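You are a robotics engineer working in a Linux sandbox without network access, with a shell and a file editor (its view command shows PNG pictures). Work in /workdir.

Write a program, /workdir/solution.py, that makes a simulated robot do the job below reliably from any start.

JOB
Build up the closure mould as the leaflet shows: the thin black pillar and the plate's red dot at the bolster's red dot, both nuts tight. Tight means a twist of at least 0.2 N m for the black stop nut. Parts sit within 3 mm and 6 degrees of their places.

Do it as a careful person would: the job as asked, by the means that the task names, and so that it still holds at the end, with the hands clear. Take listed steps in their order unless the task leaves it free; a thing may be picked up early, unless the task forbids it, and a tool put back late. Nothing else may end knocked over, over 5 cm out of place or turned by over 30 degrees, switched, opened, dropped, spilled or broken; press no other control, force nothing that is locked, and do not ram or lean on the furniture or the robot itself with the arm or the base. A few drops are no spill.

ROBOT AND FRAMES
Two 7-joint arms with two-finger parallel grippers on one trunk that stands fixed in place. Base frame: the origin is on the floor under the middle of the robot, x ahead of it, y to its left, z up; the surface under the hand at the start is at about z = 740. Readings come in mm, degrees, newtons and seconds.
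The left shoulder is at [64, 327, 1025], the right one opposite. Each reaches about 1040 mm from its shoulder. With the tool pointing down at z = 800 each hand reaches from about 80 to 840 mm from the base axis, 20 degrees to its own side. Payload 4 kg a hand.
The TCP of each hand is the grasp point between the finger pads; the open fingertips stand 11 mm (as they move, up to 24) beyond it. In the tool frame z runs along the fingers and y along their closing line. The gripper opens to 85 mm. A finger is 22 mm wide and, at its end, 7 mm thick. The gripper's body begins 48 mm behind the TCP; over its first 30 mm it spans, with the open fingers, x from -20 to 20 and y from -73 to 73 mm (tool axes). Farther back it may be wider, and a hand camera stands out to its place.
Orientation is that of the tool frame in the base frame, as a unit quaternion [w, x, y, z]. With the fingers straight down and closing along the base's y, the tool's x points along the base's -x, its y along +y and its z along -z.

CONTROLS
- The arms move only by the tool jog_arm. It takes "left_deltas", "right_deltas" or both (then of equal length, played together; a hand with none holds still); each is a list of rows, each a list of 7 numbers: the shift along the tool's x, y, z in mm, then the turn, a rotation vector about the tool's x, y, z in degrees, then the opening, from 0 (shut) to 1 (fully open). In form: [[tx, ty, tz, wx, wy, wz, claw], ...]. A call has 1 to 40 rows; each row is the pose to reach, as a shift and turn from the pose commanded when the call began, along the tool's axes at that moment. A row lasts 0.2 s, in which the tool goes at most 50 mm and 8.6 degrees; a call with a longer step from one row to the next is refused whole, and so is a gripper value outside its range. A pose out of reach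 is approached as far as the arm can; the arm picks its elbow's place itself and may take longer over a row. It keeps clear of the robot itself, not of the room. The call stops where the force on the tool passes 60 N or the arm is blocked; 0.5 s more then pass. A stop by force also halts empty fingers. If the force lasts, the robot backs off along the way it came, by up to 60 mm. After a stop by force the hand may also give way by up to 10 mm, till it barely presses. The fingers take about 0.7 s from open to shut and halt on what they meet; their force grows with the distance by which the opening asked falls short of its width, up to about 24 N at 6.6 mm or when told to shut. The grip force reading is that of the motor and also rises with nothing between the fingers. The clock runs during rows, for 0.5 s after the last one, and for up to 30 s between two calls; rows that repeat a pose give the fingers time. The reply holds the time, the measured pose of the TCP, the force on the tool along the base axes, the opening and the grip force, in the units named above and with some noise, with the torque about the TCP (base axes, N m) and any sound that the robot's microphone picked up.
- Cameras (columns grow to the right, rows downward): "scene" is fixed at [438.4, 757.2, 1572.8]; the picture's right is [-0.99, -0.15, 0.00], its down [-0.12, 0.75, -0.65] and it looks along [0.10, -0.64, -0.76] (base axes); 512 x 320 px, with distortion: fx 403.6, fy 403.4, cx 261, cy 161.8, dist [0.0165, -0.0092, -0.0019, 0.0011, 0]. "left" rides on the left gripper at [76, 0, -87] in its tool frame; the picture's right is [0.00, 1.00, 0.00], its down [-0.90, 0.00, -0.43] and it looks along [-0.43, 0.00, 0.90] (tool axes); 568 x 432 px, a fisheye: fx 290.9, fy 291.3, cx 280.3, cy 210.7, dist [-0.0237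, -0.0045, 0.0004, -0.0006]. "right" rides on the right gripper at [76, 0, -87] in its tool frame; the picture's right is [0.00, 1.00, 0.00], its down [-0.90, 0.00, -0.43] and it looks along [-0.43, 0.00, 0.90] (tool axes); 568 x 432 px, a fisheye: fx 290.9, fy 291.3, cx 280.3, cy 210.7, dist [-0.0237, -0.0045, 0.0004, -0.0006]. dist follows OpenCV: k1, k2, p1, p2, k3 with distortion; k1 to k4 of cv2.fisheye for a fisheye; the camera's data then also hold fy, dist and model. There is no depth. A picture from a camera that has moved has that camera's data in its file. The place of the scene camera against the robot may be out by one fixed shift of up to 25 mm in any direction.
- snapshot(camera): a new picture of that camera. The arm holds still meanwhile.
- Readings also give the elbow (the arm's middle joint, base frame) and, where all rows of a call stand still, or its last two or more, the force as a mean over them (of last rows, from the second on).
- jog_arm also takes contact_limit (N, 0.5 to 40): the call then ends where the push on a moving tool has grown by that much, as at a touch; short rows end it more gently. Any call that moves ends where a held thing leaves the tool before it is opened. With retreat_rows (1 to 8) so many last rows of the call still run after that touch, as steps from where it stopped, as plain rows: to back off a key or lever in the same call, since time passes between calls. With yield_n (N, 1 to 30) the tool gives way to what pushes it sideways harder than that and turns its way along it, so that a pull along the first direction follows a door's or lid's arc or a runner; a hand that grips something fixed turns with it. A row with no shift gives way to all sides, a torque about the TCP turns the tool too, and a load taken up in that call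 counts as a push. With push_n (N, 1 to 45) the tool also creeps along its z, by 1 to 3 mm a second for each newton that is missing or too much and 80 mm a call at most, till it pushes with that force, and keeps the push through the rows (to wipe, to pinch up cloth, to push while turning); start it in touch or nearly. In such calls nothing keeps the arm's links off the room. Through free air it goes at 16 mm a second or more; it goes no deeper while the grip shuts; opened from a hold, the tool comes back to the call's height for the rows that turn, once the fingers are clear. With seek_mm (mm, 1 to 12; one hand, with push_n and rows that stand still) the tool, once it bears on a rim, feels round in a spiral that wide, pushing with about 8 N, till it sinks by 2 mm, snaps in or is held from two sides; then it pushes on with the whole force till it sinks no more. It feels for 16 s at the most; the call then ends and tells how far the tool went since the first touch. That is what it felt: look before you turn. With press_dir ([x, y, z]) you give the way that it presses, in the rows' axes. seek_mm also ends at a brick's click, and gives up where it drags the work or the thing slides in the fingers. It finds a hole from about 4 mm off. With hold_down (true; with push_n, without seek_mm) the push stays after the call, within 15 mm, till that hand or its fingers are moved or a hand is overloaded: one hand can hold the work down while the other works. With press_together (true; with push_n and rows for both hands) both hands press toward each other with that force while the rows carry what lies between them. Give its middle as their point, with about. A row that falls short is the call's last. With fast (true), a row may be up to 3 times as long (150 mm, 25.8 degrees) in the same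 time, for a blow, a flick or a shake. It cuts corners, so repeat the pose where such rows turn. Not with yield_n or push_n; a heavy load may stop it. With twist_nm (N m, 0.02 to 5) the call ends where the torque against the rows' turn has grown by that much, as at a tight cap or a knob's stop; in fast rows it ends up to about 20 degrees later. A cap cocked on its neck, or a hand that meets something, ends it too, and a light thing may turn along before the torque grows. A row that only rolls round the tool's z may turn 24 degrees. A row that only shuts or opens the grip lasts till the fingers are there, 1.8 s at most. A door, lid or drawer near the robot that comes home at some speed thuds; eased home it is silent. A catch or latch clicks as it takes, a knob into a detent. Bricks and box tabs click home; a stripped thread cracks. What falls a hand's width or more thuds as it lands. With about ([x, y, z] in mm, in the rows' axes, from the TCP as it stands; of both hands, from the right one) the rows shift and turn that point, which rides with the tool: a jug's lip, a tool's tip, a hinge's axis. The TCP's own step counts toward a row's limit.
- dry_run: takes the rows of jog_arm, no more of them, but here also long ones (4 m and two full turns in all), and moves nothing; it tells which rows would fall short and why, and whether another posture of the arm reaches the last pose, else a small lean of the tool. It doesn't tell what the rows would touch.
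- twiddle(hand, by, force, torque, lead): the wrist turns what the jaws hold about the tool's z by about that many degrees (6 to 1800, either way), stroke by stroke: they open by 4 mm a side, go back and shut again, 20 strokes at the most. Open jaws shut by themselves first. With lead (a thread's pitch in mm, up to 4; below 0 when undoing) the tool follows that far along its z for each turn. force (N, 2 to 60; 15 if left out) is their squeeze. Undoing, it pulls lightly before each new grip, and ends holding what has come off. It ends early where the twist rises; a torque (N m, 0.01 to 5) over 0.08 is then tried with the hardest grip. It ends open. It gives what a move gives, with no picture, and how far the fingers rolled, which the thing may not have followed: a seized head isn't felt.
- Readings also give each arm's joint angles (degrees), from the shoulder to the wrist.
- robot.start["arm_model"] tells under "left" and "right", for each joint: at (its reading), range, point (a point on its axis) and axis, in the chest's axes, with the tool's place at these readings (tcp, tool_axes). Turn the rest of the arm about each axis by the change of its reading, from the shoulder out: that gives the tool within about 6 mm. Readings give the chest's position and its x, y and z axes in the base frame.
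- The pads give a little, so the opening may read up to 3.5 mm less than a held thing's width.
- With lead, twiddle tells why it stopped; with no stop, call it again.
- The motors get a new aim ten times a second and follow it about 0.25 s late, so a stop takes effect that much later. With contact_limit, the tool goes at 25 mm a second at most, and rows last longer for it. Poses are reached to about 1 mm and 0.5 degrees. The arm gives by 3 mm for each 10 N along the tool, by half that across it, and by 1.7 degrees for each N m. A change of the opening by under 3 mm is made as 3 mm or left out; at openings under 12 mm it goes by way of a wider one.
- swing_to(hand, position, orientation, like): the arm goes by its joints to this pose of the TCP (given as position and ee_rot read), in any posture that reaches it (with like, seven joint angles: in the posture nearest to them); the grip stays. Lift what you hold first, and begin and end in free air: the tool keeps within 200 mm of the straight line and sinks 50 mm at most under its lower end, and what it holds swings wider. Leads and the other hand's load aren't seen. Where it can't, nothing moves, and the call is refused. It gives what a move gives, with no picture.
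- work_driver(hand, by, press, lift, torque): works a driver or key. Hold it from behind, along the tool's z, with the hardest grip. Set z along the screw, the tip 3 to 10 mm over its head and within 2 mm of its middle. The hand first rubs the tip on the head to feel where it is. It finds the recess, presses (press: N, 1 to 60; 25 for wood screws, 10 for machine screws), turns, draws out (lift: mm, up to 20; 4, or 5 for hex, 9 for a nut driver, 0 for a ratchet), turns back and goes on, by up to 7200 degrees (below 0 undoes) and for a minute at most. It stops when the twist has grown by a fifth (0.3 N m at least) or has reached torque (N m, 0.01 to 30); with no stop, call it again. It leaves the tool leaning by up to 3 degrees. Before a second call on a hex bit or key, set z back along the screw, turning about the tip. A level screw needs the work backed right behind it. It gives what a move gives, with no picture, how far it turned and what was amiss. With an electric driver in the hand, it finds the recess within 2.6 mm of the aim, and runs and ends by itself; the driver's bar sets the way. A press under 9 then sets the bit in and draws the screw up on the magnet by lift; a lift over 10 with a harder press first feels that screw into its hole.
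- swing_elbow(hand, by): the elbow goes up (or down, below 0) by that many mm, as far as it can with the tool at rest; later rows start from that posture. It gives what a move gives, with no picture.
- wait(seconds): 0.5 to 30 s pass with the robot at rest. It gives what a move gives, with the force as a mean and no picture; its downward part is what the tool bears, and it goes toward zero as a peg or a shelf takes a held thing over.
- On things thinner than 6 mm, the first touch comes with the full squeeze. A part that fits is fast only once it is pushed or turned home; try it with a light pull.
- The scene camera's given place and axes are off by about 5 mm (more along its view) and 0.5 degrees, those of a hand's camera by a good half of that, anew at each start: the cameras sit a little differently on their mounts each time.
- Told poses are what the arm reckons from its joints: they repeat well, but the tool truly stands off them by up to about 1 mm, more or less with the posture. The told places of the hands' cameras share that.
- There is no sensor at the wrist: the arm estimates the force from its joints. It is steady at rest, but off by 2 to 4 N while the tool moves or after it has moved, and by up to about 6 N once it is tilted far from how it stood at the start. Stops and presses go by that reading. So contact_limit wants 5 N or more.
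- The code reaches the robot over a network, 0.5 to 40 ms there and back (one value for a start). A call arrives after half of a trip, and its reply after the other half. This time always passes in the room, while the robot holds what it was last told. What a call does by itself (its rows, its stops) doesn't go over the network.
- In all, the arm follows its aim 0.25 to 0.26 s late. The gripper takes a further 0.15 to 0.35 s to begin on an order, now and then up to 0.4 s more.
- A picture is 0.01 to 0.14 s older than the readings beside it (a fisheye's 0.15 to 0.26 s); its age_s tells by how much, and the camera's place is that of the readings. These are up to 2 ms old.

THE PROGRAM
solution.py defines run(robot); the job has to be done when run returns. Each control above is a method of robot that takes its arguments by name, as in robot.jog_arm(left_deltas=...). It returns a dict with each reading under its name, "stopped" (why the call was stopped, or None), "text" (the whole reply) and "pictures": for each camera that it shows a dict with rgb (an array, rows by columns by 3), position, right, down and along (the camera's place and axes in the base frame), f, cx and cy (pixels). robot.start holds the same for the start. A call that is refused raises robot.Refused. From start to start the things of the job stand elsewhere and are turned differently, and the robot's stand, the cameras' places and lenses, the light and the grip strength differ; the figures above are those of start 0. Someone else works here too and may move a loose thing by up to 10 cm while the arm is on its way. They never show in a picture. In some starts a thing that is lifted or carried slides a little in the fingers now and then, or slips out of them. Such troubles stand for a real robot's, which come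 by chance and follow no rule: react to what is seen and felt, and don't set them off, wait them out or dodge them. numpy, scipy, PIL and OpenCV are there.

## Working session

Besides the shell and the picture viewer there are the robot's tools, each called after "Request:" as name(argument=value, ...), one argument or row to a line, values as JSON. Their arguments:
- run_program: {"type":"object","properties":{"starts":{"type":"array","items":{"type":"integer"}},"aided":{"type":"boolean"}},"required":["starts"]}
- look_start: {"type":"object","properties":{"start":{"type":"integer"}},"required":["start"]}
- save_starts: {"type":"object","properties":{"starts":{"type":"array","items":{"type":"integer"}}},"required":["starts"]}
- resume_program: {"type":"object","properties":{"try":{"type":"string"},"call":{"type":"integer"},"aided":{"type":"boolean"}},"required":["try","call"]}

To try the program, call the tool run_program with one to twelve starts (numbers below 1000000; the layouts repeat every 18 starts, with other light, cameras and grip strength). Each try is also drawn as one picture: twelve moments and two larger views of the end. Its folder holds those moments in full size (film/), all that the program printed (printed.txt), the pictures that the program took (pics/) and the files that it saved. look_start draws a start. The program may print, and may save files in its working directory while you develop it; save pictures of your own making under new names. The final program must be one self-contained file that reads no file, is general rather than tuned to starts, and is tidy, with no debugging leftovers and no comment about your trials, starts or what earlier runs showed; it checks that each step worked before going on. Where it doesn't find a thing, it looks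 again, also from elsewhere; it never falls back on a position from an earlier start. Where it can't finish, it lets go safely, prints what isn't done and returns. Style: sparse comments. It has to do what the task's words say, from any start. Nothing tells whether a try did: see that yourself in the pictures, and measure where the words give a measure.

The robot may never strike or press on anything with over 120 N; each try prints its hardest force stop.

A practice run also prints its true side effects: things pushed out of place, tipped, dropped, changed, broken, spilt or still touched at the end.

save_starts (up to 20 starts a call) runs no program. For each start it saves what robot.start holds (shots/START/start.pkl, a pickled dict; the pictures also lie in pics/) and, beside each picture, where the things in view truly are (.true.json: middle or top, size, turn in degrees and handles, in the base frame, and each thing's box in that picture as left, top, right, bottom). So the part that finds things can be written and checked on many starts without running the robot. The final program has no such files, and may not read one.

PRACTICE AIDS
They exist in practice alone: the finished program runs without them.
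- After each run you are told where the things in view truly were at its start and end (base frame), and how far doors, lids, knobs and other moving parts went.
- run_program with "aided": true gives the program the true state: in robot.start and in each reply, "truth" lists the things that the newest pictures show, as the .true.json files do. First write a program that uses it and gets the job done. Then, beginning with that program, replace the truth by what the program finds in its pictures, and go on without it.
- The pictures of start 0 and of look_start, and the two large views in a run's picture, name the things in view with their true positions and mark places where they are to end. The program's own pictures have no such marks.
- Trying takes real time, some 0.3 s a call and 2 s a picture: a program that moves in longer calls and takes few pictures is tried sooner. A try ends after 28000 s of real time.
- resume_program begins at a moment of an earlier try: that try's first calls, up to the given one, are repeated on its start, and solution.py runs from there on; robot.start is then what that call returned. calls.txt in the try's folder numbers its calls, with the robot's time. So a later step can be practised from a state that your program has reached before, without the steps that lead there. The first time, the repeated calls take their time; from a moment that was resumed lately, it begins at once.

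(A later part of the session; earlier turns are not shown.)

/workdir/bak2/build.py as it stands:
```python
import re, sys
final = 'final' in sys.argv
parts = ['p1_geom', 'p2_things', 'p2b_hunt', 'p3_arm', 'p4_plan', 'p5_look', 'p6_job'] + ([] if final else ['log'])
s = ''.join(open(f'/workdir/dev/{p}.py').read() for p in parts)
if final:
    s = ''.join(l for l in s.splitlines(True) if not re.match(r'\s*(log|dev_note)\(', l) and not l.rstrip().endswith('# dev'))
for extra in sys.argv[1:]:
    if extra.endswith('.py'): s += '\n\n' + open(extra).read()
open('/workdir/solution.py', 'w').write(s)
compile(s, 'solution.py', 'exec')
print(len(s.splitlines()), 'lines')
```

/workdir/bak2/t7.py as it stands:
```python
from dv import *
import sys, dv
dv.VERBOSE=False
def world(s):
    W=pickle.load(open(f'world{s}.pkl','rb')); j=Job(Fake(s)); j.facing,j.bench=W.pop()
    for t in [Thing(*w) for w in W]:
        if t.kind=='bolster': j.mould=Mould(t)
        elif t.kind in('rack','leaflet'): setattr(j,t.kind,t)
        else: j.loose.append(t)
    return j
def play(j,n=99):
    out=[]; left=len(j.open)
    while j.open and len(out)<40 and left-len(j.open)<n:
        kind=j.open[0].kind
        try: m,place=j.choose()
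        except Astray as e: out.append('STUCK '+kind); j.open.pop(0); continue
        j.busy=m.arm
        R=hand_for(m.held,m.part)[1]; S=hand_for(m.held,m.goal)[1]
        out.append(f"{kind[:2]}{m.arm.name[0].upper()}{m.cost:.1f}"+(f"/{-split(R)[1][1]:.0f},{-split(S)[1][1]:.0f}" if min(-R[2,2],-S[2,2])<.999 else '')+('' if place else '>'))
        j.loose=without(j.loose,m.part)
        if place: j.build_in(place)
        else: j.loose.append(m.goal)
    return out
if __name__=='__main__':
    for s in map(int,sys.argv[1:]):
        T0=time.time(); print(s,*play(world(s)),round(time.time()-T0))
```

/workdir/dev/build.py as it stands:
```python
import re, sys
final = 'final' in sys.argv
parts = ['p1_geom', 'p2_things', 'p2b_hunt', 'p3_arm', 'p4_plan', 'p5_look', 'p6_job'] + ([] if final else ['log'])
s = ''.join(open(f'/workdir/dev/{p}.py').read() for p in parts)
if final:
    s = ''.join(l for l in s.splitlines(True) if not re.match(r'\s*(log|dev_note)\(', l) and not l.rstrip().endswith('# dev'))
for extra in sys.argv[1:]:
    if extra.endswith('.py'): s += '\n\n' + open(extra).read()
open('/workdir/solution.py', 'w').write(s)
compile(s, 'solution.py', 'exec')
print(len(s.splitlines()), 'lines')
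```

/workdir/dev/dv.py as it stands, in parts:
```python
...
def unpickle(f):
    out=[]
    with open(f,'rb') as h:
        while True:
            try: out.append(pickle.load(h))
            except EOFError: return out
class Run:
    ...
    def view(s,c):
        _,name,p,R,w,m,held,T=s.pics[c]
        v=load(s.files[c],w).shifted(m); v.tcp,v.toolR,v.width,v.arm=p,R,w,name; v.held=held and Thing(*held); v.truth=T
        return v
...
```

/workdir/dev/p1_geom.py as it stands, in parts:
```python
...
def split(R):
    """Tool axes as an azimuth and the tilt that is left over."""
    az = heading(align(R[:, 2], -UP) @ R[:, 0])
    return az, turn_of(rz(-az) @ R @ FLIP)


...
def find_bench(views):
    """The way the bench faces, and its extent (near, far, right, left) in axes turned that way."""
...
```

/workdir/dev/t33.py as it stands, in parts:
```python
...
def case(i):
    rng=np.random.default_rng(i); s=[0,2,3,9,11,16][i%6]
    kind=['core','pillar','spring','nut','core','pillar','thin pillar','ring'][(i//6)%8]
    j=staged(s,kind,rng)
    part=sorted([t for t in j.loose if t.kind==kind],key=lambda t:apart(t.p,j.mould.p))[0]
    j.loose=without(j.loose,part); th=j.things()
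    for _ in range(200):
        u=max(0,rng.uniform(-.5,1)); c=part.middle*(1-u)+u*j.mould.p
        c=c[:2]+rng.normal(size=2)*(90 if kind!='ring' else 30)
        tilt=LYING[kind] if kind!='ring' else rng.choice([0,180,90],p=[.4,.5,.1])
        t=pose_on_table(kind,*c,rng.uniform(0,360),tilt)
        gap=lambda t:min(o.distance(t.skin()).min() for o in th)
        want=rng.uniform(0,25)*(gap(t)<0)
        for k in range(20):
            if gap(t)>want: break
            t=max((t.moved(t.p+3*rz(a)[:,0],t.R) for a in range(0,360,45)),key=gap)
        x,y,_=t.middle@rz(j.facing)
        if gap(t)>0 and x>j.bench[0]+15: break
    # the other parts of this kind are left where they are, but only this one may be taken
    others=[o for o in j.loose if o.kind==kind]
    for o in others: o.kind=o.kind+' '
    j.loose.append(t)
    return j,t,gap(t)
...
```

```bash
cd /workdir/dev; export OMP_NUM_THREADS=1 OPENBLAS_NUM_THREADS=1; python - <<'E'
from dv import *
for r in sorted(glob.glob('/workdir/runs/01[67]_*')):
    s=int(r.split('start')[1]); 
    notes=unpickle(r+'/notes.pkl'); st=[n for n in notes if n[1]=='stock']
    W=[t for t in st[-1][2] if t[0]!='stand']
    R=Run(os.path.basename(r)); views=[R.view(c) for c in R.pics if c<24]
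    W.append(find_bench(views))
    print(s,s%18,len(st),len(W),W[-1],end='; ')
    if len(W)==23: pickle.dump(W,open(f'world{s%18}.pkl','wb'))
E
echo; python t7.py 0 1 2 3 4 5 6 7 8 > o1.txt & python t7.py 9 10 11 12 13 14 15 16 17 > o2.txt; wait; cat o1.txt o2.txt | cut -c1-300
```

```text
22 4 1 23 (0.0, array([ 352., 1088., -632.,  664.])); 23 5 1 23 (0.0, array([ 352.  , 1088.  , -628.24,  664.  ])); 24 6 1 23 (0.0, array([ 400., 1136., -576.,  712.])); 26 8 1 23 (0.0, array([ 400., 1136., -632.,  664.])); 30 12 1 23 (0.0, array([ 400., 1136., -576.,  712.])); 31 13 1 23 (0.0, array([ 400., 1144., -728.,  576.])); 32 14 1 23 (0.0, array([ 352., 1096., -640.,  672.])); 33 15 1 23 (0.0, array([ 504., 1232., -632.,  664.])); 19 1 1 23 (0.0, array([ 456., 1184., -672.,  616.])); 21 3 1 23 (-45.0, array([ 497.8 , 1233.19, -678.82,  622.25])); 72 0 1 23 (1.0, array([ 449.6 , 1186.85, -589.32,  702.54])); 73 1 1 23 (0.0, array([ 448., 1184., -680.,  616.])); 74 2 1 23 (0.0, array([ 504., 1232., -680.,  616.])); 75 3 1 23 (-45.0, array([ 497.8 , 1238.85, -684.48,  616.6 ])); 79 7 1 23 (0.0, array([ 504., 1224., -624.,  664.])); 81 9 1 23 (45.0, array([ 548.71, 1289.76, -780.65,  520.43])); 82 10 1 23 (0.0, array([ 400., 1128., -576.,  712.])); 83 11 1 23 (0.0, array([ 352., 1088., -728.,  560.])); 88 16 1 23 (0.0, array([ 400., 1144., -736.,  576.])); 89 17 1 23 (-1.0, array([ 449.09, 1192.06, -707.75,  588.62])); 
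0 [] 11 coL0.0 coL0.1 coL0.4/5,5 coL0.8/12,12 piL0.1 piL0.7/12,12 piL0.3/5,5 thL0.1 spL0.2 spL0.4 spL1.2/12,12 spR0.2 plR1.4/12,12 riL1.2 riL1.5 riL2.3/12,12 riR1.5/5,5 nuL1.3> nuL3.4/-36,54> nuL0.0 nuL3.3/-36,54> nuR0.1 21
1 ['ring'] 10 riR0.6/5,5> coL0.0 coL0.5/5,5 coR0.2/5,5 coL0.4/5,5 piL0.5/5,5 piL1.7/24,24 piL0.5/5,5 thL0.3/5,5 spR0.4 spR1.3/12,12 spR0.5 spR0.3 plR0.4/5,5 riR1.3 riR1.8/5,5 riR1.5 riR1.3 nuL0.1> nuR3.2/-36,54> nuL0.0 nuL3.2/-36,54> nuR0.0 21
2 [] 9 coL0.4/5,5 coL1.1/12,12 coR1.0/12,12 coL1.7/24,24 piL1.1/12,12 piL2.1/24,24 piL0.9/12,12 thL0.3/5,5 spL0.2 spL1.7/12,12 spR1.2/12,12 spR6.5/45,45> spR0.3 plR0.9/12,12 riR2.0/5,5 riR2.8/12,12 riR2.6/12,12 riR1.5 nuR3.7/36,-54> nuL0.8 nuL0.2> nuL3.1/-36,54> nuR0.2 19
3 [] 9 coR0.0 coR0.0 coR0.1 coR0.3 piR0.0 piR0.0 piR0.4 thR0.0 spR0.3 spR0.6/-5,-5 spR0.7/-5,-5 spR2.1/-5,-5 plR0.2 riR1.5 riR1.8/-5,-5 riR1.8/-5,-5 riR2.6/-12,-12 nuR3.9/-36,54> nuR0.1 nuR3.6/36,-54> nuR0.0 16
4 [] 12 coL0.0 coL0.0 coL0.3/5,5 coR0.0 piL0.0 piL0.2 piL0.0 thL0.0 spL0.2 spL0.5 spR0.4 spR1.4/-12,-12 plR0.2 riR1.3 riR1.3 riL1.2 riR1.6/-5,-5 nuL3.3/-45,45> nuR0.0 nuL3.2/-45,45> nuR0.0 22
5 [] 12 coL0.0 coL0.0 coR0.0 coL0.4/5,5 piL0.0 piL0.2 piL0.0 thL0.0 spL0.2 spL0.6/5,5 spR0.3 spR0.2 plR0.1 riR1.3 riR1.5 riL1.2 riL1.4 nuR4.0/36,-54> nuR0.0 nuL3.3/-36,54> nuL0.3 23
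6 [] 11 coL0.0 coL0.0 coL0.1 coL0.7/12,12 piL0.0 piL0.2/5,5 piL0.0 thL0.0 spL0.3 spL0.5/5,5 spR0.7 spR0.5/-5,-5 plR0.6/5,5 riL1.2 riL1.3 riL1.5/5,5 riR1.3 nuL3.4/-36,54> nuL0.0 nuL4.5/-36,54> nuL0.0 20
7 [] 9 coL0.2/5,5 coL0.7/12,12 coL1.2/12,12 coL0.6/5,5 piL0.7/12,12 piL1.7/24,24 piL0.7/12,12 thL0.5/5,5 spL0.7/5,5 spR4.2/24,24 spR1.5/12,12 spR4.2/12,12 plR1.2/12,12 riL1.5/5,5 riL2.6/12,12 riR3.1/12,12 riR1.8/5,5 nuL0.2> nuL3.4/-36,54> nuL0.3 nuL0.1> nuL3.1/-36,54> nuR0.6 18
8 [] 10 coL0.0 coL0.0 coR0.0 coL0.7/12,12 piL0.0 piL0.6/5,5 piL0.0 thL0.0 spL0.2 spR1.3/12,12 spR0.4 spR0.5/-5,-5 plR0.3 riR1.3 riL1.2 riR1.3 riR1.2 nuL3.4/-36,54> nuL0.0 nuL0.3/-12,-12> nuR3.3/36,-54> nuR0.0 19
9 [] 7 coL0.0 coL0.2 coL0.6/-5,-5 coL0.7/12,12 piL0.0 piL0.1 piL0.0 thL0.0 spL0.2 spL0.6/5,5 spL0.7/5,5 spL1.1/12,12 plL5.1/45,45> plL0.2 riL1.2 riL1.3 riL2.2/24,24> riL1.2 riL2.1/24,24> riL1.3 nuL0.6/-12,-12> nuL3.4/-36,54> nuL0.1 nuL3.7/-45,45> nuL0.1 18
10 [] 11 coL0.0 coL0.0 coL0.1 coR0.7/12,12 piL0.0 piL0.2/5,5 piL0.0 thL0.0 spL0.2 spL0.3 spL0.4/5,5 spR0.4 plR0.7/5,5 riL1.2 riL1.2 riL1.6/5,5 riR1.2 nuL0.1> nuR3.1/45,-45> nuL0.0 nuL3.8/-45,45> nuL0.0 21
11 [] 11 coL0.0 coL0.0 coL0.6/5,5 coL0.1 piL0.0 piL0.8/12,12 piL0.1 thL0.0 spR0.3 spR0.2 spR0.4 spR0.7/-5,-5 plR0.1 riR1.2 riR1.3 riR1.4 riL1.6/5,5 nuR0.2> nuR3.4/-36,54> nuR0.0 nuL3.1/-36,54> nuR0.0 22
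12 [] 12 coL0.0 coL0.0 coL0.0 coL0.7/12,12 piL0.0 piL0.3/5,5 piL0.0 thL0.0 spL0.2 spL0.3 spL0.6/5,5 spR0.2 plR0.5/5,5 riR1.7 riL1.5/5,5 riL1.6/5,5 riL1.8/5,5 nuL0.2/-12,-12> nuL3.2/-36,54> nuL0.2 nuL0.1> nuL3.2/-36,54> nuR0.0 23
13 [] 11 coL0.0 coL0.3/5,5 coR0.0 coR0.0 piL0.2/5,5 piR1.5/12,12 piL0.5/5,5 thL0.0 spR0.3 spR0.4 spR0.4 spR0.5/-5,-5 plR0.2 riR1.2 riR1.2 riR1.4 riR1.7/5,5 nuR3.5/36,-54> nuL0.0 nuL3.1/-36,54> nuR0.0 20
14 [] 11 coL0.0 coL0.0 coL0.0 coL0.7 piL0.0 piL0.2 piL0.0 thL0.0 spL0.2 spL0.4 spR0.4 spR0.6/-5,-5 plR0.3 riR1.3 riR1.2 riL1.2 riR1.5/-5,-5 nuL3.4/-36,54> nuL0.1 nuL3.9/-36,54> nuL0.0 20
15 [] 9 coL0.2/5,5 coL0.7/12,12 coR1.0/12,12 coL0.6/5,5 piL0.7/12,12 piL1.7/24,24 piL0.7/12,12 thL0.7/12,12 spL0.4 spL1.2/12,12 spR1.6/12,12 spR3.0/24,24 plR1.3/12,12 riR2.9/12,12 riL3.3/12,12 riR3.2/12,12 riR1.7/5,5 nuL3.3/-36,54> nuL0.3 nuR3.1/45,-45> nuR0.7 17
16 [] 10 coL0.0 coL0.3/5,5 coR0.0 coL2.0/24,24 piL0.2/5,5 piL1.7/12,12 piL0.5/5,5 thL0.0 spR0.3 spR0.4 spR0.6/-5,-5 spR0.6/-5,-5 plR0.2 riR1.3 riR1.2 riR1.6/-5,-5 riR1.7 nuR3.6/-36,54> nuL0.0 nuL3.5/-36,54> nuR0.0 19
17 [] 10 coL0.2/5,5 coR0.3/5,5 coL1.7/12,12 coL0.8/12,12 piL0.7/12,12 piL1.9/24,24 piL0.8/12,12 thL0.0 spL0.2 spR1.0/5,5 spR0.3 spR0.5/-5,-5 plR0.2 riR1.2 riR1.7/5,5 riR1.3 riR2.7/24,24> riR1.2 nuL3.1/-36,54> nuR0.2 nuL0.3> nuR3.3/36,-54> nuR0.0 22
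```

```bash
cd /workdir/dev; export OMP_NUM_THREADS=1 OPENBLAS_NUM_THREADS=1; sed -i 's/\[0,2,3,9,11,16\]\[i%6\]/(i*7%18)/g; s/\[(i\/\/6)%8\]/[(i\/\/18)%8]/' t33.py; grep -n 'i\*7\|//18' t33.py | cut -c1-140; python build.py; nohup nice -n 19 python t33.py 0 288 > mc.txt 2>&1 &
```

```text
13:    rng=np.random.default_rng(i); s=(i*7%18)
14:    kind=['core','pillar','spring','nut','core','pillar','thin pillar','ring'][(i//18)%8]
47:    return ok,f"{i} w{(i*7%18)} {t.kind} t{t.tilt:.0f} ({t.middle[0]:.0f},{t.middle[1]:.0f}) far{min(apart(t.middle,a.shoulder) for a in 
1927 lines
```

Request:
run_program(
  starts=[83,90,92,94,95,96,98,99,102,103,104,105],
  aided=true,
)

```text
start 83: the program ran to its end; ended at 1173 s after 409 calls; force stops 0; side effects: none; picture: runs/018_start83/film.png
truly, at the start (base frame, mm): thin black pillar middle [614.0, 163.0, 787.0], turned -87.0 degrees; die spring middle [649.0, -18.0, 752.0], turned -92.0 degrees; guide pillar middle [617.0, 111.0, 787.0], turned -87.0 degrees; die spring middle [495.0, -429.0, 752.0], turned 136.0 degrees; guide pillar middle [610.0, 266.0, 787.0], turned -87.0 degrees; die spring middle [429.0, -316.0, 752.0], turned -119.0 degrees; guide pillar middle [612.0, 215.0, 787.0], turned -87.0 degrees; die spring middle [653.0, -83.0, 752.0], turned -31.0 degrees; mould core middle [453.0, 415.0, 776.0], turned -98.0 degrees; stripper ring middle [394.0, -65.0, 748.0], turned -171.0 degrees; mould core middle [753.0, 266.0, 776.0], turned -68.0 degrees; stripper ring middle [504.0, -305.0, 748.0], turned 62.0 degrees; mould core middle [536.0, 315.0, 776.0], turned -23.0 degrees; stripper ring middle [614.0, -269.0, 748.0], turned -168.0 degrees; mould core middle [424.0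, -137.0, 776.0], turned 48.0 degrees; stripper ring middle [428.0, -258.0, 748.0], turned 179.0 degrees
truly, at the end (base frame, mm): thin black pillar middle [494.0, -4.0, 809.0], turned -118.0 degrees; guide pillar middle [494.0, -156.0, 809.0], turned -133.0 degrees; die spring middle [586.0, -157.0, 804.0], turned 105.0 degrees; guide pillar middle [586.0, -156.0, 808.0], turned -163.0 degrees; die spring middle [494.0, -156.0, 804.0], turned -104.0 degrees; guide pillar middle [586.0, -4.0, 808.0], turned -103.0 degrees; mould core middle [513.0, -113.0, 812.0], turned -180.0 degrees; stripper ring middle [567.0, -113.0, 827.0], turned 127.0 degrees; mould core middle [567.0, -113.0, 812.0], turned -89.0 degrees; stripper ring middle [567.0, -47.0, 827.0], turned 92.0 degrees; mould core middle [513.0, -47.0, 812.0], turned -90.0 degrees; stripper ring middle [513.0, -48.0, 827.0], turned 177.0 degrees; mould core middle [567.0, -47.0, 812.0], turned 91.0 degrees; stripper ring middle [513.0, -113.0, 827.0], turned -105.0 degrees; stripper plate middle [540.0, -81.0, 838.0], turned -90.0 degrees; black stop nut middle [540.0, -160.0, 843.0], turned -43.0 degrees
Looking again: the nut slipped out of the fingers.
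Looking again: the nut slipped out of the fingers.
The mould is built up and both nuts are tight.

start 90: the program ran to its end; ended at 1103 s after 381 calls; force stops 0; side effects: none; picture: runs/018_start90/film.png
truly, at the start (base frame, mm): thin black pillar middle [724.0, 302.0, 787.0], turned -77.0 degrees; die spring middle [546.0, -18.0, 752.0], turned -125.0 degrees; guide pillar middle [736.0, 252.0, 787.0], turned -77.0 degrees; die spring middle [680.0, -108.0, 752.0], turned -93.0 degrees; guide pillar middle [700.0, 404.0, 787.0], turned -77.0 degrees; die spring middle [541.0, -183.0, 752.0], turned -7.0 degrees; guide pillar middle [712.0, 353.0, 787.0], turned -77.0 degrees; die spring middle [502.0, -135.0, 752.0], turned 88.0 degrees; mould core middle [517.0, 424.0, 776.0], turned -164.0 degrees; stripper ring middle [470.0, -53.0, 748.0], turned -132.0 degrees; mould core middle [493.0, 120.0, 776.0], turned 88.0 degrees; stripper ring middle [583.0, -104.0, 748.0], turned 17.0 degrees; mould core middle [631.0, 244.0, 776.0], turned -170.0 degrees; stripper ring middle [606.0, -168.0, 748.0], turned -112.0 degrees; mould core middle [730.0, 37.0, 776.0], turned -62.0 degrees; stripper ring middle [603.0, -359.0, 748.0], turned 4.0 degrees
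truly, at the end (base frame, mm): thin black pillar middle [594.0, 146.0, 808.0], turned -91.0 degrees; die spring middle [687.0, 145.0, 804.0], turned -80.0 degrees; guide pillar middle [686.0, -6.0, 808.0], turned -107.0 degrees; die spring middle [594.0, -5.0, 804.0], turned -78.0 degrees; guide pillar middle [686.0, 146.0, 808.0], turned -107.0 degrees; die spring middle [687.0, -7.0, 804.0], turned -6.0 degrees; guide pillar middle [594.0, -6.0, 808.0], turned -107.0 degrees; die spring middle [596.0, 145.0, 804.0], turned 88.0 degrees; mould core middle [667.0, 37.0, 812.0], turned 179.0 degrees; stripper ring middle [614.0, 103.0, 827.0], turned -102.0 degrees; mould core middle [667.0, 103.0, 812.0], turned 91.0 degrees; stripper ring middle [668.0, 103.0, 827.0], turned 77.0 degrees; mould core middle [613.0, 103.0, 812.0], turned -180.0 degrees; stripper ring middle [668.0, 37.0, 827.0], turned -97.0 degrees; mould core middle [613.0, 37.0, 812.0], turned -89.0 degrees; stripper ring middle [614.0, 37.0, 827.0], turned 34.0 degrees
Looking again: the fingers did not close on the spring.
The mould is built up and both nuts are tight.

start 92: the program ran to its end; ended at 1132 s after 398 calls; force stops 0; side effects: none; picture: runs/018_start92/film.png
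truly, at the start (base frame, mm): thin black pillar middle [736.0, 275.0, 787.0], turned -82.0 degrees; die spring middle [552.0, -23.0, 752.0], turned 164.0 degrees; guide pillar middle [743.0, 224.0, 787.0], turned -82.0 degrees; die spring middle [595.0, -187.0, 752.0], turned -49.0 degrees; guide pillar middle [722.0, 378.0, 787.0], turned -82.0 degrees; die spring middle [969.0, -234.0, 752.0], turned -19.0 degrees; guide pillar middle [729.0, 327.0, 787.0], turned -82.0 degrees; die spring middle [675.0, -466.0, 752.0], turned -11.0 degrees; mould core middle [573.0, 441.0, 776.0], turned 17.0 degrees; stripper ring middle [623.0, -320.0, 748.0], turned 129.0 degrees; mould core middle [635.0, 163.0, 776.0], turned -142.0 degrees; stripper ring middle [618.0, -402.0, 748.0], turned 49.0 degrees; mould core middle [804.0, 53.0, 776.0], turned 165.0 degrees; stripper ring middle [643.0, -252.0, 748.0], turned -127.0 degrees; mould core middle [604.0, 20.0, 776.0], turned 40.0 degrees; stripper ring middle [578.0, -240.0, 748.0], turned -92.0 degrees
truly, at the end (base frame, mm): thin black pillar middle [644.0, 46.0, 809.0], turned -112.0 degrees; die spring middle [645.0, 46.0, 804.0], turned 149.0 degrees; guide pillar middle [736.0, -106.0, 808.0], turned -67.0 degrees; guide pillar middle [644.0, -106.0, 809.0], turned -112.0 degrees; die spring middle [644.0, -105.0, 804.0], turned -79.0 degrees; guide pillar middle [736.0, 46.0, 808.0], turned -112.0 degrees; die spring middle [736.0, -106.0, 804.0], turned 34.0 degrees; mould core middle [717.0, 3.0, 812.0], turned -90.0 degrees; stripper ring middle [663.0, 3.0, 827.0], turned 114.0 degrees; mould core middle [663.0, 3.0, 812.0], turned -180.0 degrees; stripper ring middle [717.0, -63.0, 827.0], turned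 94.0 degrees; mould core middle [663.0, -63.0, 812.0], turned 180.0 degrees; stripper ring middle [718.0, 3.0, 827.0], turned -158.0 degrees; mould core middle [717.0, -63.0, 812.0], turned 90.0 degrees; stripper ring middle [663.0, -63.0, 827.0], turned -79.0 degrees; stripper plate middle [690.0, -30.0, 838.0], turned -90.0 degrees
Looking again: the plate slipped out of the fingers.
The mould is built up and both nuts are tight.

start 94: the program ran to its end; ended at 1113 s after 429 calls; force stops 0; side effects: none; picture: runs/018_start94/film.png
truly, at the start (base frame, mm): thin black pillar middle [644.0, 213.0, 787.0], turned -72.0 degrees; die spring middle [684.0, 58.0, 752.0], turned 84.0 degrees; guide pillar middle [660.0, 163.0, 787.0], turned -72.0 degrees; die spring middle [636.0, -57.0, 752.0], turned 98.0 degrees; guide pillar middle [612.0, 312.0, 787.0], turned -72.0 degrees; die spring middle [645.0, -107.0, 752.0], turned 177.0 degrees; guide pillar middle [628.0, 262.0, 787.0], turned -72.0 degrees; die spring middle [488.0, -175.0, 752.0], turned 152.0 degrees; mould core middle [573.0, 383.0, 776.0], turned -154.0 degrees; stripper ring middle [413.0, -30.0, 748.0], turned 116.0 degrees; mould core middle [500.0, 202.0, 776.0], turned -15.0 degrees; stripper ring middle [514.0, -377.0, 748.0], turned 25.0 degrees; mould core middle [400.0, 53.0, 776.0], turned 41.0 degrees; stripper ring middle [577.0, -246.0, 748.0], turned -65.0 degrees; mould core middle [740.0, 402.0, 776.0], turned 103.0 degrees; stripper ring middle [434.0, -326.0, 748.0], turned -12.0 degrees
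truly, at the end (base frame, mm): thin black pillar middle [494.0, 96.0, 809.0], turned -87.0 degrees; guide pillar middle [586.0, 96.0, 808.0], turned -87.0 degrees; die spring middle [495.0, -56.0, 804.0], turned 173.0 degrees; guide pillar middle [586.0, -56.0, 808.0], turned -104.0 degrees; die spring middle [587.0, -57.0, 804.0], turned 162.0 degrees; guide pillar middle [494.0, -56.0, 809.0], turned -107.0 degrees; mould core middle [513.0, 53.0, 812.0], turned -180.0 degrees; stripper ring middle [568.0, -13.0, 827.0], turned 131.0 degrees; mould core middle [567.0, 53.0, 812.0], turned 0.0 degrees; stripper ring middle [568.0, 53.0, 827.0], turned 55.0 degrees; mould core middle [513.0, -13.0, 812.0], turned 1.0 degrees; stripper ring middle [514.0, 53.0, 827.0], turned -95.0 degrees; mould core middle [567.0, -13.0, 812.0], turned 90.0 degrees; stripper ring middle [514.0, -13.0, 827.0], turned 18.0 degrees; stripper plate middle [540.0, 20.0, 838.0], turned -90.0 degrees; black stop nut middle [84.0, -216.0, 63.0], turned 1.0 degrees
Looking again: the core slipped out of the fingers.
Looking again: the nut slipped out of the fingers.
Stopped: a nut is not to be found. Not built in: 1 nut.

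start 95: the program ran to its end; ended at 1070 s after 348 calls; force stops 0; side effects: none; picture: runs/018_start95/film.png
truly, at the start (base frame, mm): thin black pillar middle [669.0, 187.0, 787.0], turned -92.0 degrees; die spring middle [677.0, -92.0, 752.0], turned 88.0 degrees; guide pillar middle [668.0, 135.0, 787.0], turned -92.0 degrees; die spring middle [504.0, -199.0, 752.0], turned -78.0 degrees; guide pillar middle [672.0, 291.0, 787.0], turned -92.0 degrees; die spring middle [371.0, -153.0, 752.0], turned -128.0 degrees; guide pillar middle [670.0, 239.0, 787.0], turned -92.0 degrees; die spring middle [655.0, -159.0, 752.0], turned 2.0 degrees; mould core middle [628.0, 372.0, 776.0], turned -174.0 degrees; stripper ring middle [588.0, -223.0, 748.0], turned -72.0 degrees; mould core middle [401.0, 108.0, 776.0], turned 55.0 degrees; stripper ring middle [437.0, -155.0, 748.0], turned 39.0 degrees; mould core middle [557.0, 198.0, 776.0], turned 44.0 degrees; stripper ring middle [424.0, 18.0, 748.0], turned -111.0 degrees; mould core middle [689.0, 31.0, 776.0], turned 167.0 degrees; stripper ring middle [424.0, -243.0, 748.0], turned -33.0 degrees
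truly, at the end (base frame, mm): thin black pillar middle [494.0, 96.0, 808.0], turned -106.0 degrees; die spring middle [494.0, -56.0, 804.0], turned 117.0 degrees; guide pillar middle [586.0, 96.0, 808.0], turned -107.0 degrees; guide pillar middle [586.0, -56.0, 808.0], turned -122.0 degrees; guide pillar middle [494.0, -56.0, 808.0], turned -107.0 degrees; die spring middle [586.0, -56.0, 804.0], turned -60.0 degrees; mould core middle [567.0, 53.0, 812.0], turned -180.0 degrees; stripper ring middle [513.0, 53.0, 827.0], turned -103.0 degrees; mould core middle [567.0, -13.0, 812.0], turned 1.0 degrees; stripper ring middle [567.0, -13.0, 827.0], turned 68.0 degrees; mould core middle [513.0, 53.0, 812.0], turned -1.0 degrees; stripper ring middle [568.0, 53.0, 827.0], turned 128.0 degrees; mould core middle [513.0, -13.0, 812.0], turned -179.0 degrees; stripper ring middle [513.0, -13.0, 827.0], turned 41.0 degrees; stripper plate middle [540.0, 20.0, 838.0], turned -90.0 degrees; black stop nut middle [540.0, -60.0, 843.0], turned 66.0 degrees
The mould is built up and both nuts are tight.

start 96: the program ran to its end; ended at 1474 s after 357 calls; force stops 0; side effects: none; picture: runs/018_start96/film.png
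truly, at the start (base frame, mm): thin black pillar middle [636.0, 354.0, 787.0], turned -94.0 degrees; die spring middle [486.0, 200.0, 752.0], turned -21.0 degrees; guide pillar middle [632.0, 302.0, 787.0], turned -94.0 degrees; die spring middle [430.0, -251.0, 752.0], turned 131.0 degrees; guide pillar middle [644.0, 458.0, 787.0], turned -94.0 degrees; die spring middle [479.0, -333.0, 752.0], turned 92.0 degrees; guide pillar middle [640.0, 406.0, 787.0], turned -94.0 degrees; die spring middle [474.0, -384.0, 752.0], turned -40.0 degrees; mould core middle [519.0, 276.0, 776.0], turned 23.0 degrees; stripper ring middle [444.0, -42.0, 748.0], turned 73.0 degrees; mould core middle [710.0, 260.0, 776.0], turned -157.0 degrees; stripper ring middle [496.0, 132.0, 748.0], turned 102.0 degrees; mould core middle [706.0, 17.0, 776.0], turned 102.0 degrees; stripper ring middle [507.0, -249.0, 748.0], turned -60.0 degrees; mould core middle [677.0, 87.0, 776.0], turned -122.0 degrees; stripper ring middle [551.0, -149.0, 748.0], turned -3.0 degrees
truly, at the end (base frame, mm): thin black pillar middle [544.0, 146.0, 808.0], turned -110.0 degrees; guide pillar middle [544.0, -6.0, 808.0], turned -124.0 degrees; guide pillar middle [636.0, 146.0, 808.0], turned -139.0 degrees; die spring middle [637.0, -6.0, 804.0], turned 17.0 degrees; guide pillar middle [636.0, -6.0, 808.0], turned -125.0 degrees; die spring middle [545.0, -6.0, 804.0], turned 6.0 degrees; mould core middle [563.0, 103.0, 812.0], turned 0.0 degrees; stripper ring middle [563.0, 103.0, 827.0], turned 88.0 degrees; mould core middle [617.0, 103.0, 812.0], turned -179.0 degrees; stripper ring middle [617.0, 103.0, 827.0], turned 116.0 degrees; mould core middle [563.0, 37.0, 812.0], turned 90.0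 degrees; stripper ring middle [563.0, 37.0, 827.0], turned -45.0 degrees; mould core middle [617.0, 37.0, 812.0], turned 180.0 degrees; stripper ring middle [617.0, 37.0, 827.0], turned 12.0 degrees; stripper plate middle [590.0, 71.0, 838.0], turned -90.0 degrees; black stop nut middle [590.0, -10.0, 843.0], turned -132.0 degrees
The mould is built up and both nuts are tight.

start 98: the program ran to its end; ended at 1121 s after 396 calls; force stops 0; side effects: none; picture: runs/018_start98/film.png
truly, at the start (base frame, mm): thin black pillar middle [588.0, 260.0, 787.0], turned -99.0 degrees; die spring middle [469.0, -35.0, 752.0], turned -131.0 degrees; guide pillar middle [579.0, 208.0, 787.0], turned -99.0 degrees; die spring middle [492.0, -473.0, 752.0], turned -80.0 degrees; guide pillar middle [605.0, 362.0, 787.0], turned -99.0 degrees; die spring middle [751.0, -53.0, 752.0], turned -27.0 degrees; guide pillar middle [596.0, 311.0, 787.0], turned -99.0 degrees; die spring middle [458.0, -371.0, 752.0], turned -117.0 degrees; mould core middle [530.0, 489.0, 776.0], turned -130.0 degrees; stripper ring middle [542.0, -303.0, 748.0], turned 38.0 degrees; mould core middle [775.0, 284.0, 776.0], turned -24.0 degrees; stripper ring middle [527.0, -231.0, 748.0], turned -165.0 degrees; mould core middle [693.0, 336.0, 776.0], turned -77.0 degrees; stripper ring middle [458.0, -93.0, 748.0], turned 145.0 degrees; mould core middle [444.0, 72.0, 776.0], turned 129.0 degrees; stripper ring middle [637.0, -176.0, 748.0], turned 81.0 degrees
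truly, at the end (base frame, mm): thin black pillar middle [544.0, 96.0, 809.0], turned -129.0 degrees; die spring middle [545.0, 95.0, 804.0], turned -132.0 degrees; guide pillar middle [636.0, 96.0, 808.0], turned -115.0 degrees; die spring middle [636.0, -56.0, 804.0], turned -110.0 degrees; guide pillar middle [544.0, -56.0, 809.0], turned -129.0 degrees; guide pillar middle [636.0, -56.0, 808.0], turned -129.0 degrees; die spring middle [544.0, -56.0, 804.0], turned -71.0 degrees; mould core middle [617.0, 53.0, 812.0], turned 179.0 degrees; stripper ring middle [617.0, -13.0, 827.0], turned 23.0 degrees; mould core middle [563.0, -13.0, 812.0], turned -90.0 degrees; stripper ring middle [564.0, -13.0, 827.0], turned -150.0 degrees; mould core middle [617.0, -13.0, 812.0], turned -89.0 degrees; stripper ring middle [617.0, 53.0, 827.0], turned -156.0 degrees; mould core middle [563.0, 53.0, 812.0], turned 90.0 degrees; stripper ring middle [564.0, 53.0, 827.0], turned 51.0 degrees; stripper plate middle [590.0, 20.0, 838.0], turned -90.0 degrees
The mould is built up and both nuts are tight.

start 99: the program ran to its end; ended at 1306 s after 470 calls; force stops 0; side effects: none; picture: runs/018_start99/film.png
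truly, at the start (base frame, mm): thin black pillar middle [437.0, 685.0, 787.0], turned -27.0 degrees; die spring middle [764.0, 93.0, 752.0], turned 111.0 degrees; guide pillar middle [483.0, 662.0, 787.0], turned -27.0 degrees; die spring middle [767.0, 395.0, 752.0], turned -47.0 degrees; guide pillar middle [345.0, 733.0, 787.0], turned -27.0 degrees; die spring middle [754.0, 242.0, 752.0], turned -50.0 degrees; guide pillar middle [391.0, 709.0, 787.0], turned -27.0 degrees; die spring middle [710.0, 310.0, 752.0], turned -167.0 degrees; mould core middle [309.0, 514.0, 776.0], turned -104.0 degrees; stripper ring middle [587.0, 267.0, 748.0], turned -92.0 degrees; mould core middle [298.0, 619.0, 776.0], turned -132.0 degrees; stripper ring middle [869.0, 238.0, 748.0], turned -104.0 degrees; mould core middle [502.0, 548.0, 776.0], turned 18.0 degrees; stripper ring middle [705.0, 155.0, 748.0], turned 121.0 degrees; mould core middle [757.0, 489.0, 776.0], turned -23.0 degrees; stripper ring middle [816.0, 69.0, 748.0], turned 125.0 degrees
truly, at the end (base frame, mm): thin black pillar middle [529.0, 453.0, 808.0], turned -58.0 degrees; die spring middle [637.0, 346.0, 804.0], turned -175.0 degrees; guide pillar middle [637.0, 345.0, 808.0], turned -58.0 degrees; die spring middle [702.0, 411.0, 804.0], turned -62.0 degrees; guide pillar middle [702.0, 410.0, 808.0], turned -73.0 degrees; guide pillar middle [594.0, 518.0, 808.0], turned -58.0 degrees; die spring middle [529.0, 453.0, 804.0], turned -152.0 degrees; mould core middle [658.0, 427.0, 812.0], turned -133.0 degrees; stripper ring middle [573.0, 436.0, 827.0], turned -78.0 degrees; mould core middle [611.0, 474.0, 812.0], turned -135.0 degrees; stripper ring middle [658.0, 427.0, 827.0],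 turned -30.0 degrees; mould core middle [573.0, 436.0, 812.0], turned 44.0 degrees; stripper ring middle [611.0, 474.0, 827.0], turned -165.0 degrees; mould core middle [620.0, 389.0, 812.0], turned -45.0 degrees; stripper ring middle [619.0, 389.0, 827.0], turned -100.0 degrees; stripper plate middle [616.0, 431.0, 838.0], turned -45.0 degrees
Looking again: the nut slipped out of the fingers.
Looking again: the nut slipped out of the fingers.
The mould is built up and both nuts are tight.

start 102: the program ran to its end; ended at 1106 s after 383 calls; force stops 0; side effects: none; picture: runs/018_start102/film.png
truly, at the start (base frame, mm): thin black pillar middle [633.0, 302.0, 787.0], turned -77.0 degrees; die spring middle [527.0, -93.0, 752.0], turned -79.0 degrees; guide pillar middle [645.0, 252.0, 787.0], turned -77.0 degrees; die spring middle [448.0, 122.0, 752.0], turned -77.0 degrees; guide pillar middle [609.0, 403.0, 787.0], turned -77.0 degrees; die spring middle [451.0, -256.0, 752.0], turned 54.0 degrees; guide pillar middle [621.0, 353.0, 787.0], turned -77.0 degrees; die spring middle [458.0, -89.0, 752.0], turned -48.0 degrees; mould core middle [656.0, 490.0, 776.0], turned 2.0 degrees; stripper ring middle [702.0, 31.0, 748.0], turned -104.0 degrees; mould core middle [678.0, 168.0, 776.0], turned 145.0 degrees; stripper ring middle [533.0, -169.0, 748.0], turned 140.0 degrees; mould core middle [783.0, 311.0, 776.0], turned -155.0 degrees; stripper ring middle [478.0, 54.0, 748.0], turned -39.0 degrees; mould core middle [467.0, 171.0, 776.0], turned -88.0 degrees; stripper ring middle [512.0, -257.0, 748.0], turned -132.0 degrees
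truly, at the end (base frame, mm): thin black pillar middle [544.0, 146.0, 809.0], turned -92.0 degrees; guide pillar middle [636.0, -6.0, 808.0], turned -107.0 degrees; die spring middle [545.0, -6.0, 804.0], turned -77.0 degrees; guide pillar middle [544.0, -6.0, 808.0], turned -107.0 degrees; die spring middle [637.0, -7.0, 804.0], turned 69.0 degrees; guide pillar middle [636.0, 146.0, 809.0], turned -107.0 degrees; mould core middle [617.0, 103.0, 812.0], turned -1.0 degrees; stripper ring middle [563.0, 37.0, 827.0], turned -74.0 degrees; mould core middle [617.0, 37.0, 812.0], turned 90.0 degrees; stripper ring middle [618.0, 103.0, 827.0], turned -157.0 degrees; mould core middle [563.0, 37.0, 812.0], turned -179.0 degrees; stripper ring middle [618.0, 37.0, 827.0], turned -84.0 degrees; mould core middle [563.0, 103.0, 812.0], turned -90.0 degrees; stripper ring middle [564.0, 103.0, 827.0], turned -161.0 degrees; stripper plate middle [591.0, 70.0, 838.0], turned -90.0 degrees; black stop nut middle [590.0, -10.0, 843.0], turned -158.0 degrees
The mould is built up and both nuts are tight.

start 103: the program ran to its end; ended at 1236 s after 436 calls; force stops 0; side effects: none; picture: runs/018_start103/film.png
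truly, at the start (base frame, mm): thin black pillar middle [618.0, 145.0, 787.0], turned -79.0 degrees; die spring middle [505.0, -275.0, 752.0], turned 153.0 degrees; guide pillar middle [628.0, 94.0, 787.0], turned -79.0 degrees; die spring middle [528.0, -360.0, 752.0], turned -178.0 degrees; guide pillar middle [599.0, 247.0, 787.0], turned -79.0 degrees; die spring middle [460.0, -406.0, 752.0], turned -54.0 degrees; guide pillar middle [609.0, 196.0, 787.0], turned -79.0 degrees; die spring middle [674.0, -511.0, 752.0], turned -89.0 degrees; mould core middle [681.0, 354.0, 776.0], turned 112.0 degrees; stripper ring middle [454.0, -98.0, 748.0], turned 15.0 degrees; mould core middle [468.0, 32.0, 776.0], turned 157.0 degrees; stripper ring middle [451.0, -490.0, 748.0], turned -120.0 degrees; mould core middle [507.0, 147.0, 776.0], turned -19.0 degrees; stripper ring middle [702.0, -41.0, 748.0], turned -48.0 degrees; mould core middle [707.0, 238.0, 776.0], turned -87.0 degrees; stripper ring middle [597.0, -576.0, 748.0], turned -113.0 degrees
truly, at the end (base frame, mm): thin black pillar middle [544.0, -4.0, 808.0], turned -94.0 degrees; die spring middle [636.0, -157.0, 804.0], turned 108.0 degrees; guide pillar middle [636.0, -4.0, 808.0], turned -79.0 degrees; guide pillar middle [544.0, -156.0, 808.0], turned -109.0 degrees; die spring middle [544.0, -156.0, 804.0], turned 7.0 degrees; guide pillar middle [636.0, -156.0, 808.0], turned -109.0 degrees; mould core middle [563.0, -113.0, 812.0], turned 0.0 degrees; stripper ring middle [618.0, -47.0, 827.0], turned 16.0 degrees; mould core middle [563.0, -47.0, 812.0], turned 180.0 degrees; stripper ring middle [618.0, -113.0, 827.0], turned -120.0 degrees; mould core middle [617.0, -113.0, 812.0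], turned 0.0 degrees; stripper ring middle [564.0, -113.0, 827.0], turned -33.0 degrees; mould core middle [617.0, -47.0, 812.0], turned -89.0 degrees; stripper ring middle [563.0, -47.0, 827.0], turned -98.0 degrees; stripper plate middle [590.0, -80.0, 838.0], turned -90.0 degrees; black stop nut middle [590.0, -160.0, 843.0], turned -159.0 degrees
Looking again: the core slipped out of the fingers.
Looking again: the core slipped out of the fingers.
The mould is built up and both nuts are tight.

start 104: the program ran to its end; ended at 1209 s after 413 calls; force stops 0; side effects: none; picture: runs/018_start104/film.png
truly, at the start (base frame, mm): thin black pillar middle [664.0, 186.0, 787.0], turned -99.0 degrees; die spring middle [689.0, -90.0, 752.0], turned -24.0 degrees; guide pillar middle [656.0, 134.0, 787.0], turned -99.0 degrees; die spring middle [459.0, -138.0, 752.0], turned 35.0 degrees; guide pillar middle [679.0, 289.0, 787.0], turned -99.0 degrees; die spring middle [418.0, -26.0, 752.0], turned 78.0 degrees; guide pillar middle [671.0, 237.0, 787.0], turned -99.0 degrees; die spring middle [437.0, -295.0, 752.0], turned 113.0 degrees; mould core middle [460.0, 92.0, 776.0], turned 0.0 degrees; stripper ring middle [447.0, -379.0, 748.0], turned 145.0 degrees; mould core middle [542.0, 240.0, 776.0], turned -59.0 degrees; stripper ring middle [533.0, -501.0, 748.0], turned -22.0 degrees; mould core middle [591.0, 371.0, 776.0], turned -13.0 degrees; stripper ring middle [538.0, -263.0, 748.0], turned 141.0 degrees; mould core middle [686.0, 382.0, 776.0], turned 40.0 degrees; stripper ring middle [425.0, -205.0, 748.0], turned 4.0 degrees
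truly, at the end (base frame, mm): thin black pillar middle [494.0, 96.0, 809.0], turned -113.0 degrees; die spring middle [586.0, -56.0, 804.0], turned -84.0 degrees; guide pillar middle [586.0, 96.0, 809.0], turned -113.0 degrees; guide pillar middle [586.0, -56.0, 809.0], turned -128.0 degrees; guide pillar middle [494.0, -56.0, 809.0], turned -113.0 degrees; die spring middle [494.0, -56.0, 804.0], turned 158.0 degrees; mould core middle [567.0, -13.0, 812.0], turned 0.0 degrees; stripper ring middle [513.0, -13.0, 827.0], turned 175.0 degrees; mould core middle [513.0, -13.0, 812.0], turned -90.0 degrees; stripper ring middle [513.0, 53.0, 827.0], turned -22.0 degrees; mould core middle [567.0, 53.0, 812.0], turned -89.0 degrees; stripper ring middle [567.0, 53.0, 827.0], turned 156.0 degrees; mould core middle [513.0, 53.0, 812.0], turned 0.0 degrees; stripper ring middle [567.0, -13.0, 827.0], turned 34.0 degrees; stripper plate middle [540.0, 21.0, 838.0], turned -90.0 degrees; black stop nut middle [540.0, -60.0, 843.0], turned 49.0 degrees
Looking again: the core slipped out of the fingers.
The mould is built up and both nuts are tight.

start 105: the program ran to its end; ended at 1186 s after 410 calls; force stops 0; side effects: none; picture: runs/018_start105/film.png
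truly, at the start (base frame, mm): thin black pillar middle [768.0, 268.0, 787.0], turned -85.0 degrees; die spring middle [846.0, -57.0, 752.0], turned 114.0 degrees; guide pillar middle [772.0, 216.0, 787.0], turned -85.0 degrees; die spring middle [558.0, -132.0, 752.0], turned -45.0 degrees; guide pillar middle [759.0, 372.0, 787.0], turned -85.0 degrees; die spring middle [634.0, -127.0, 752.0], turned -114.0 degrees; guide pillar middle [763.0, 320.0, 787.0], turned -85.0 degrees; die spring middle [551.0, -185.0, 752.0], turned -55.0 degrees; mould core middle [644.0, 447.0, 776.0], turned -7.0 degrees; stripper ring middle [625.0, -190.0, 748.0], turned -100.0 degrees; mould core middle [577.0, -19.0, 776.0], turned 12.0 degrees; stripper ring middle [585.0, -468.0, 748.0], turned 53.0 degrees; mould core middle [583.0, 43.0, 776.0], turned -155.0 degrees; stripper ring middle [649.0, -276.0, 748.0], turned -36.0 degrees; mould core middle [649.0, 212.0, 776.0], turned 103.0 degrees; stripper ring middle [586.0, -313.0, 748.0], turned 14.0 degrees
truly, at the end (base frame, mm): thin black pillar middle [644.0, 96.0, 808.0], turned -100.0 degrees; die spring middle [644.0, -56.0, 804.0], turned 159.0 degrees; guide pillar middle [736.0, -56.0, 808.0], turned -130.0 degrees; die spring middle [645.0, 95.0, 804.0], turned -45.0 degrees; guide pillar middle [736.0, 96.0, 808.0], turned -100.0 degrees; die spring middle [736.0, -56.0, 804.0], turned -129.0 degrees; guide pillar middle [644.0, -56.0, 808.0], turned -115.0 degrees; mould core middle [663.0, -13.0, 812.0], turned 180.0 degrees; stripper ring middle [717.0, 53.0, 827.0], turned -39.0 degrees; mould core middle [717.0, 53.0, 812.0], turned 0.0 degrees; stripper ring middle [717.0, -13.0, 827.0], turned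 128.0 degrees; mould core middle [717.0, -13.0, 812.0], turned 179.0 degrees; stripper ring middle [663.0, 53.0, 827.0], turned -96.0 degrees; mould core middle [663.0, 53.0, 812.0], turned 90.0 degrees; stripper ring middle [664.0, -13.0, 827.0], turned 74.0 degrees; stripper plate middle [690.0, 20.0, 838.0], turned -90.0 degrees
Looking again: the core slipped out of the fingers.
Looking again: the core slipped out of the fingers.
The mould is built up and both nuts are tight.
```

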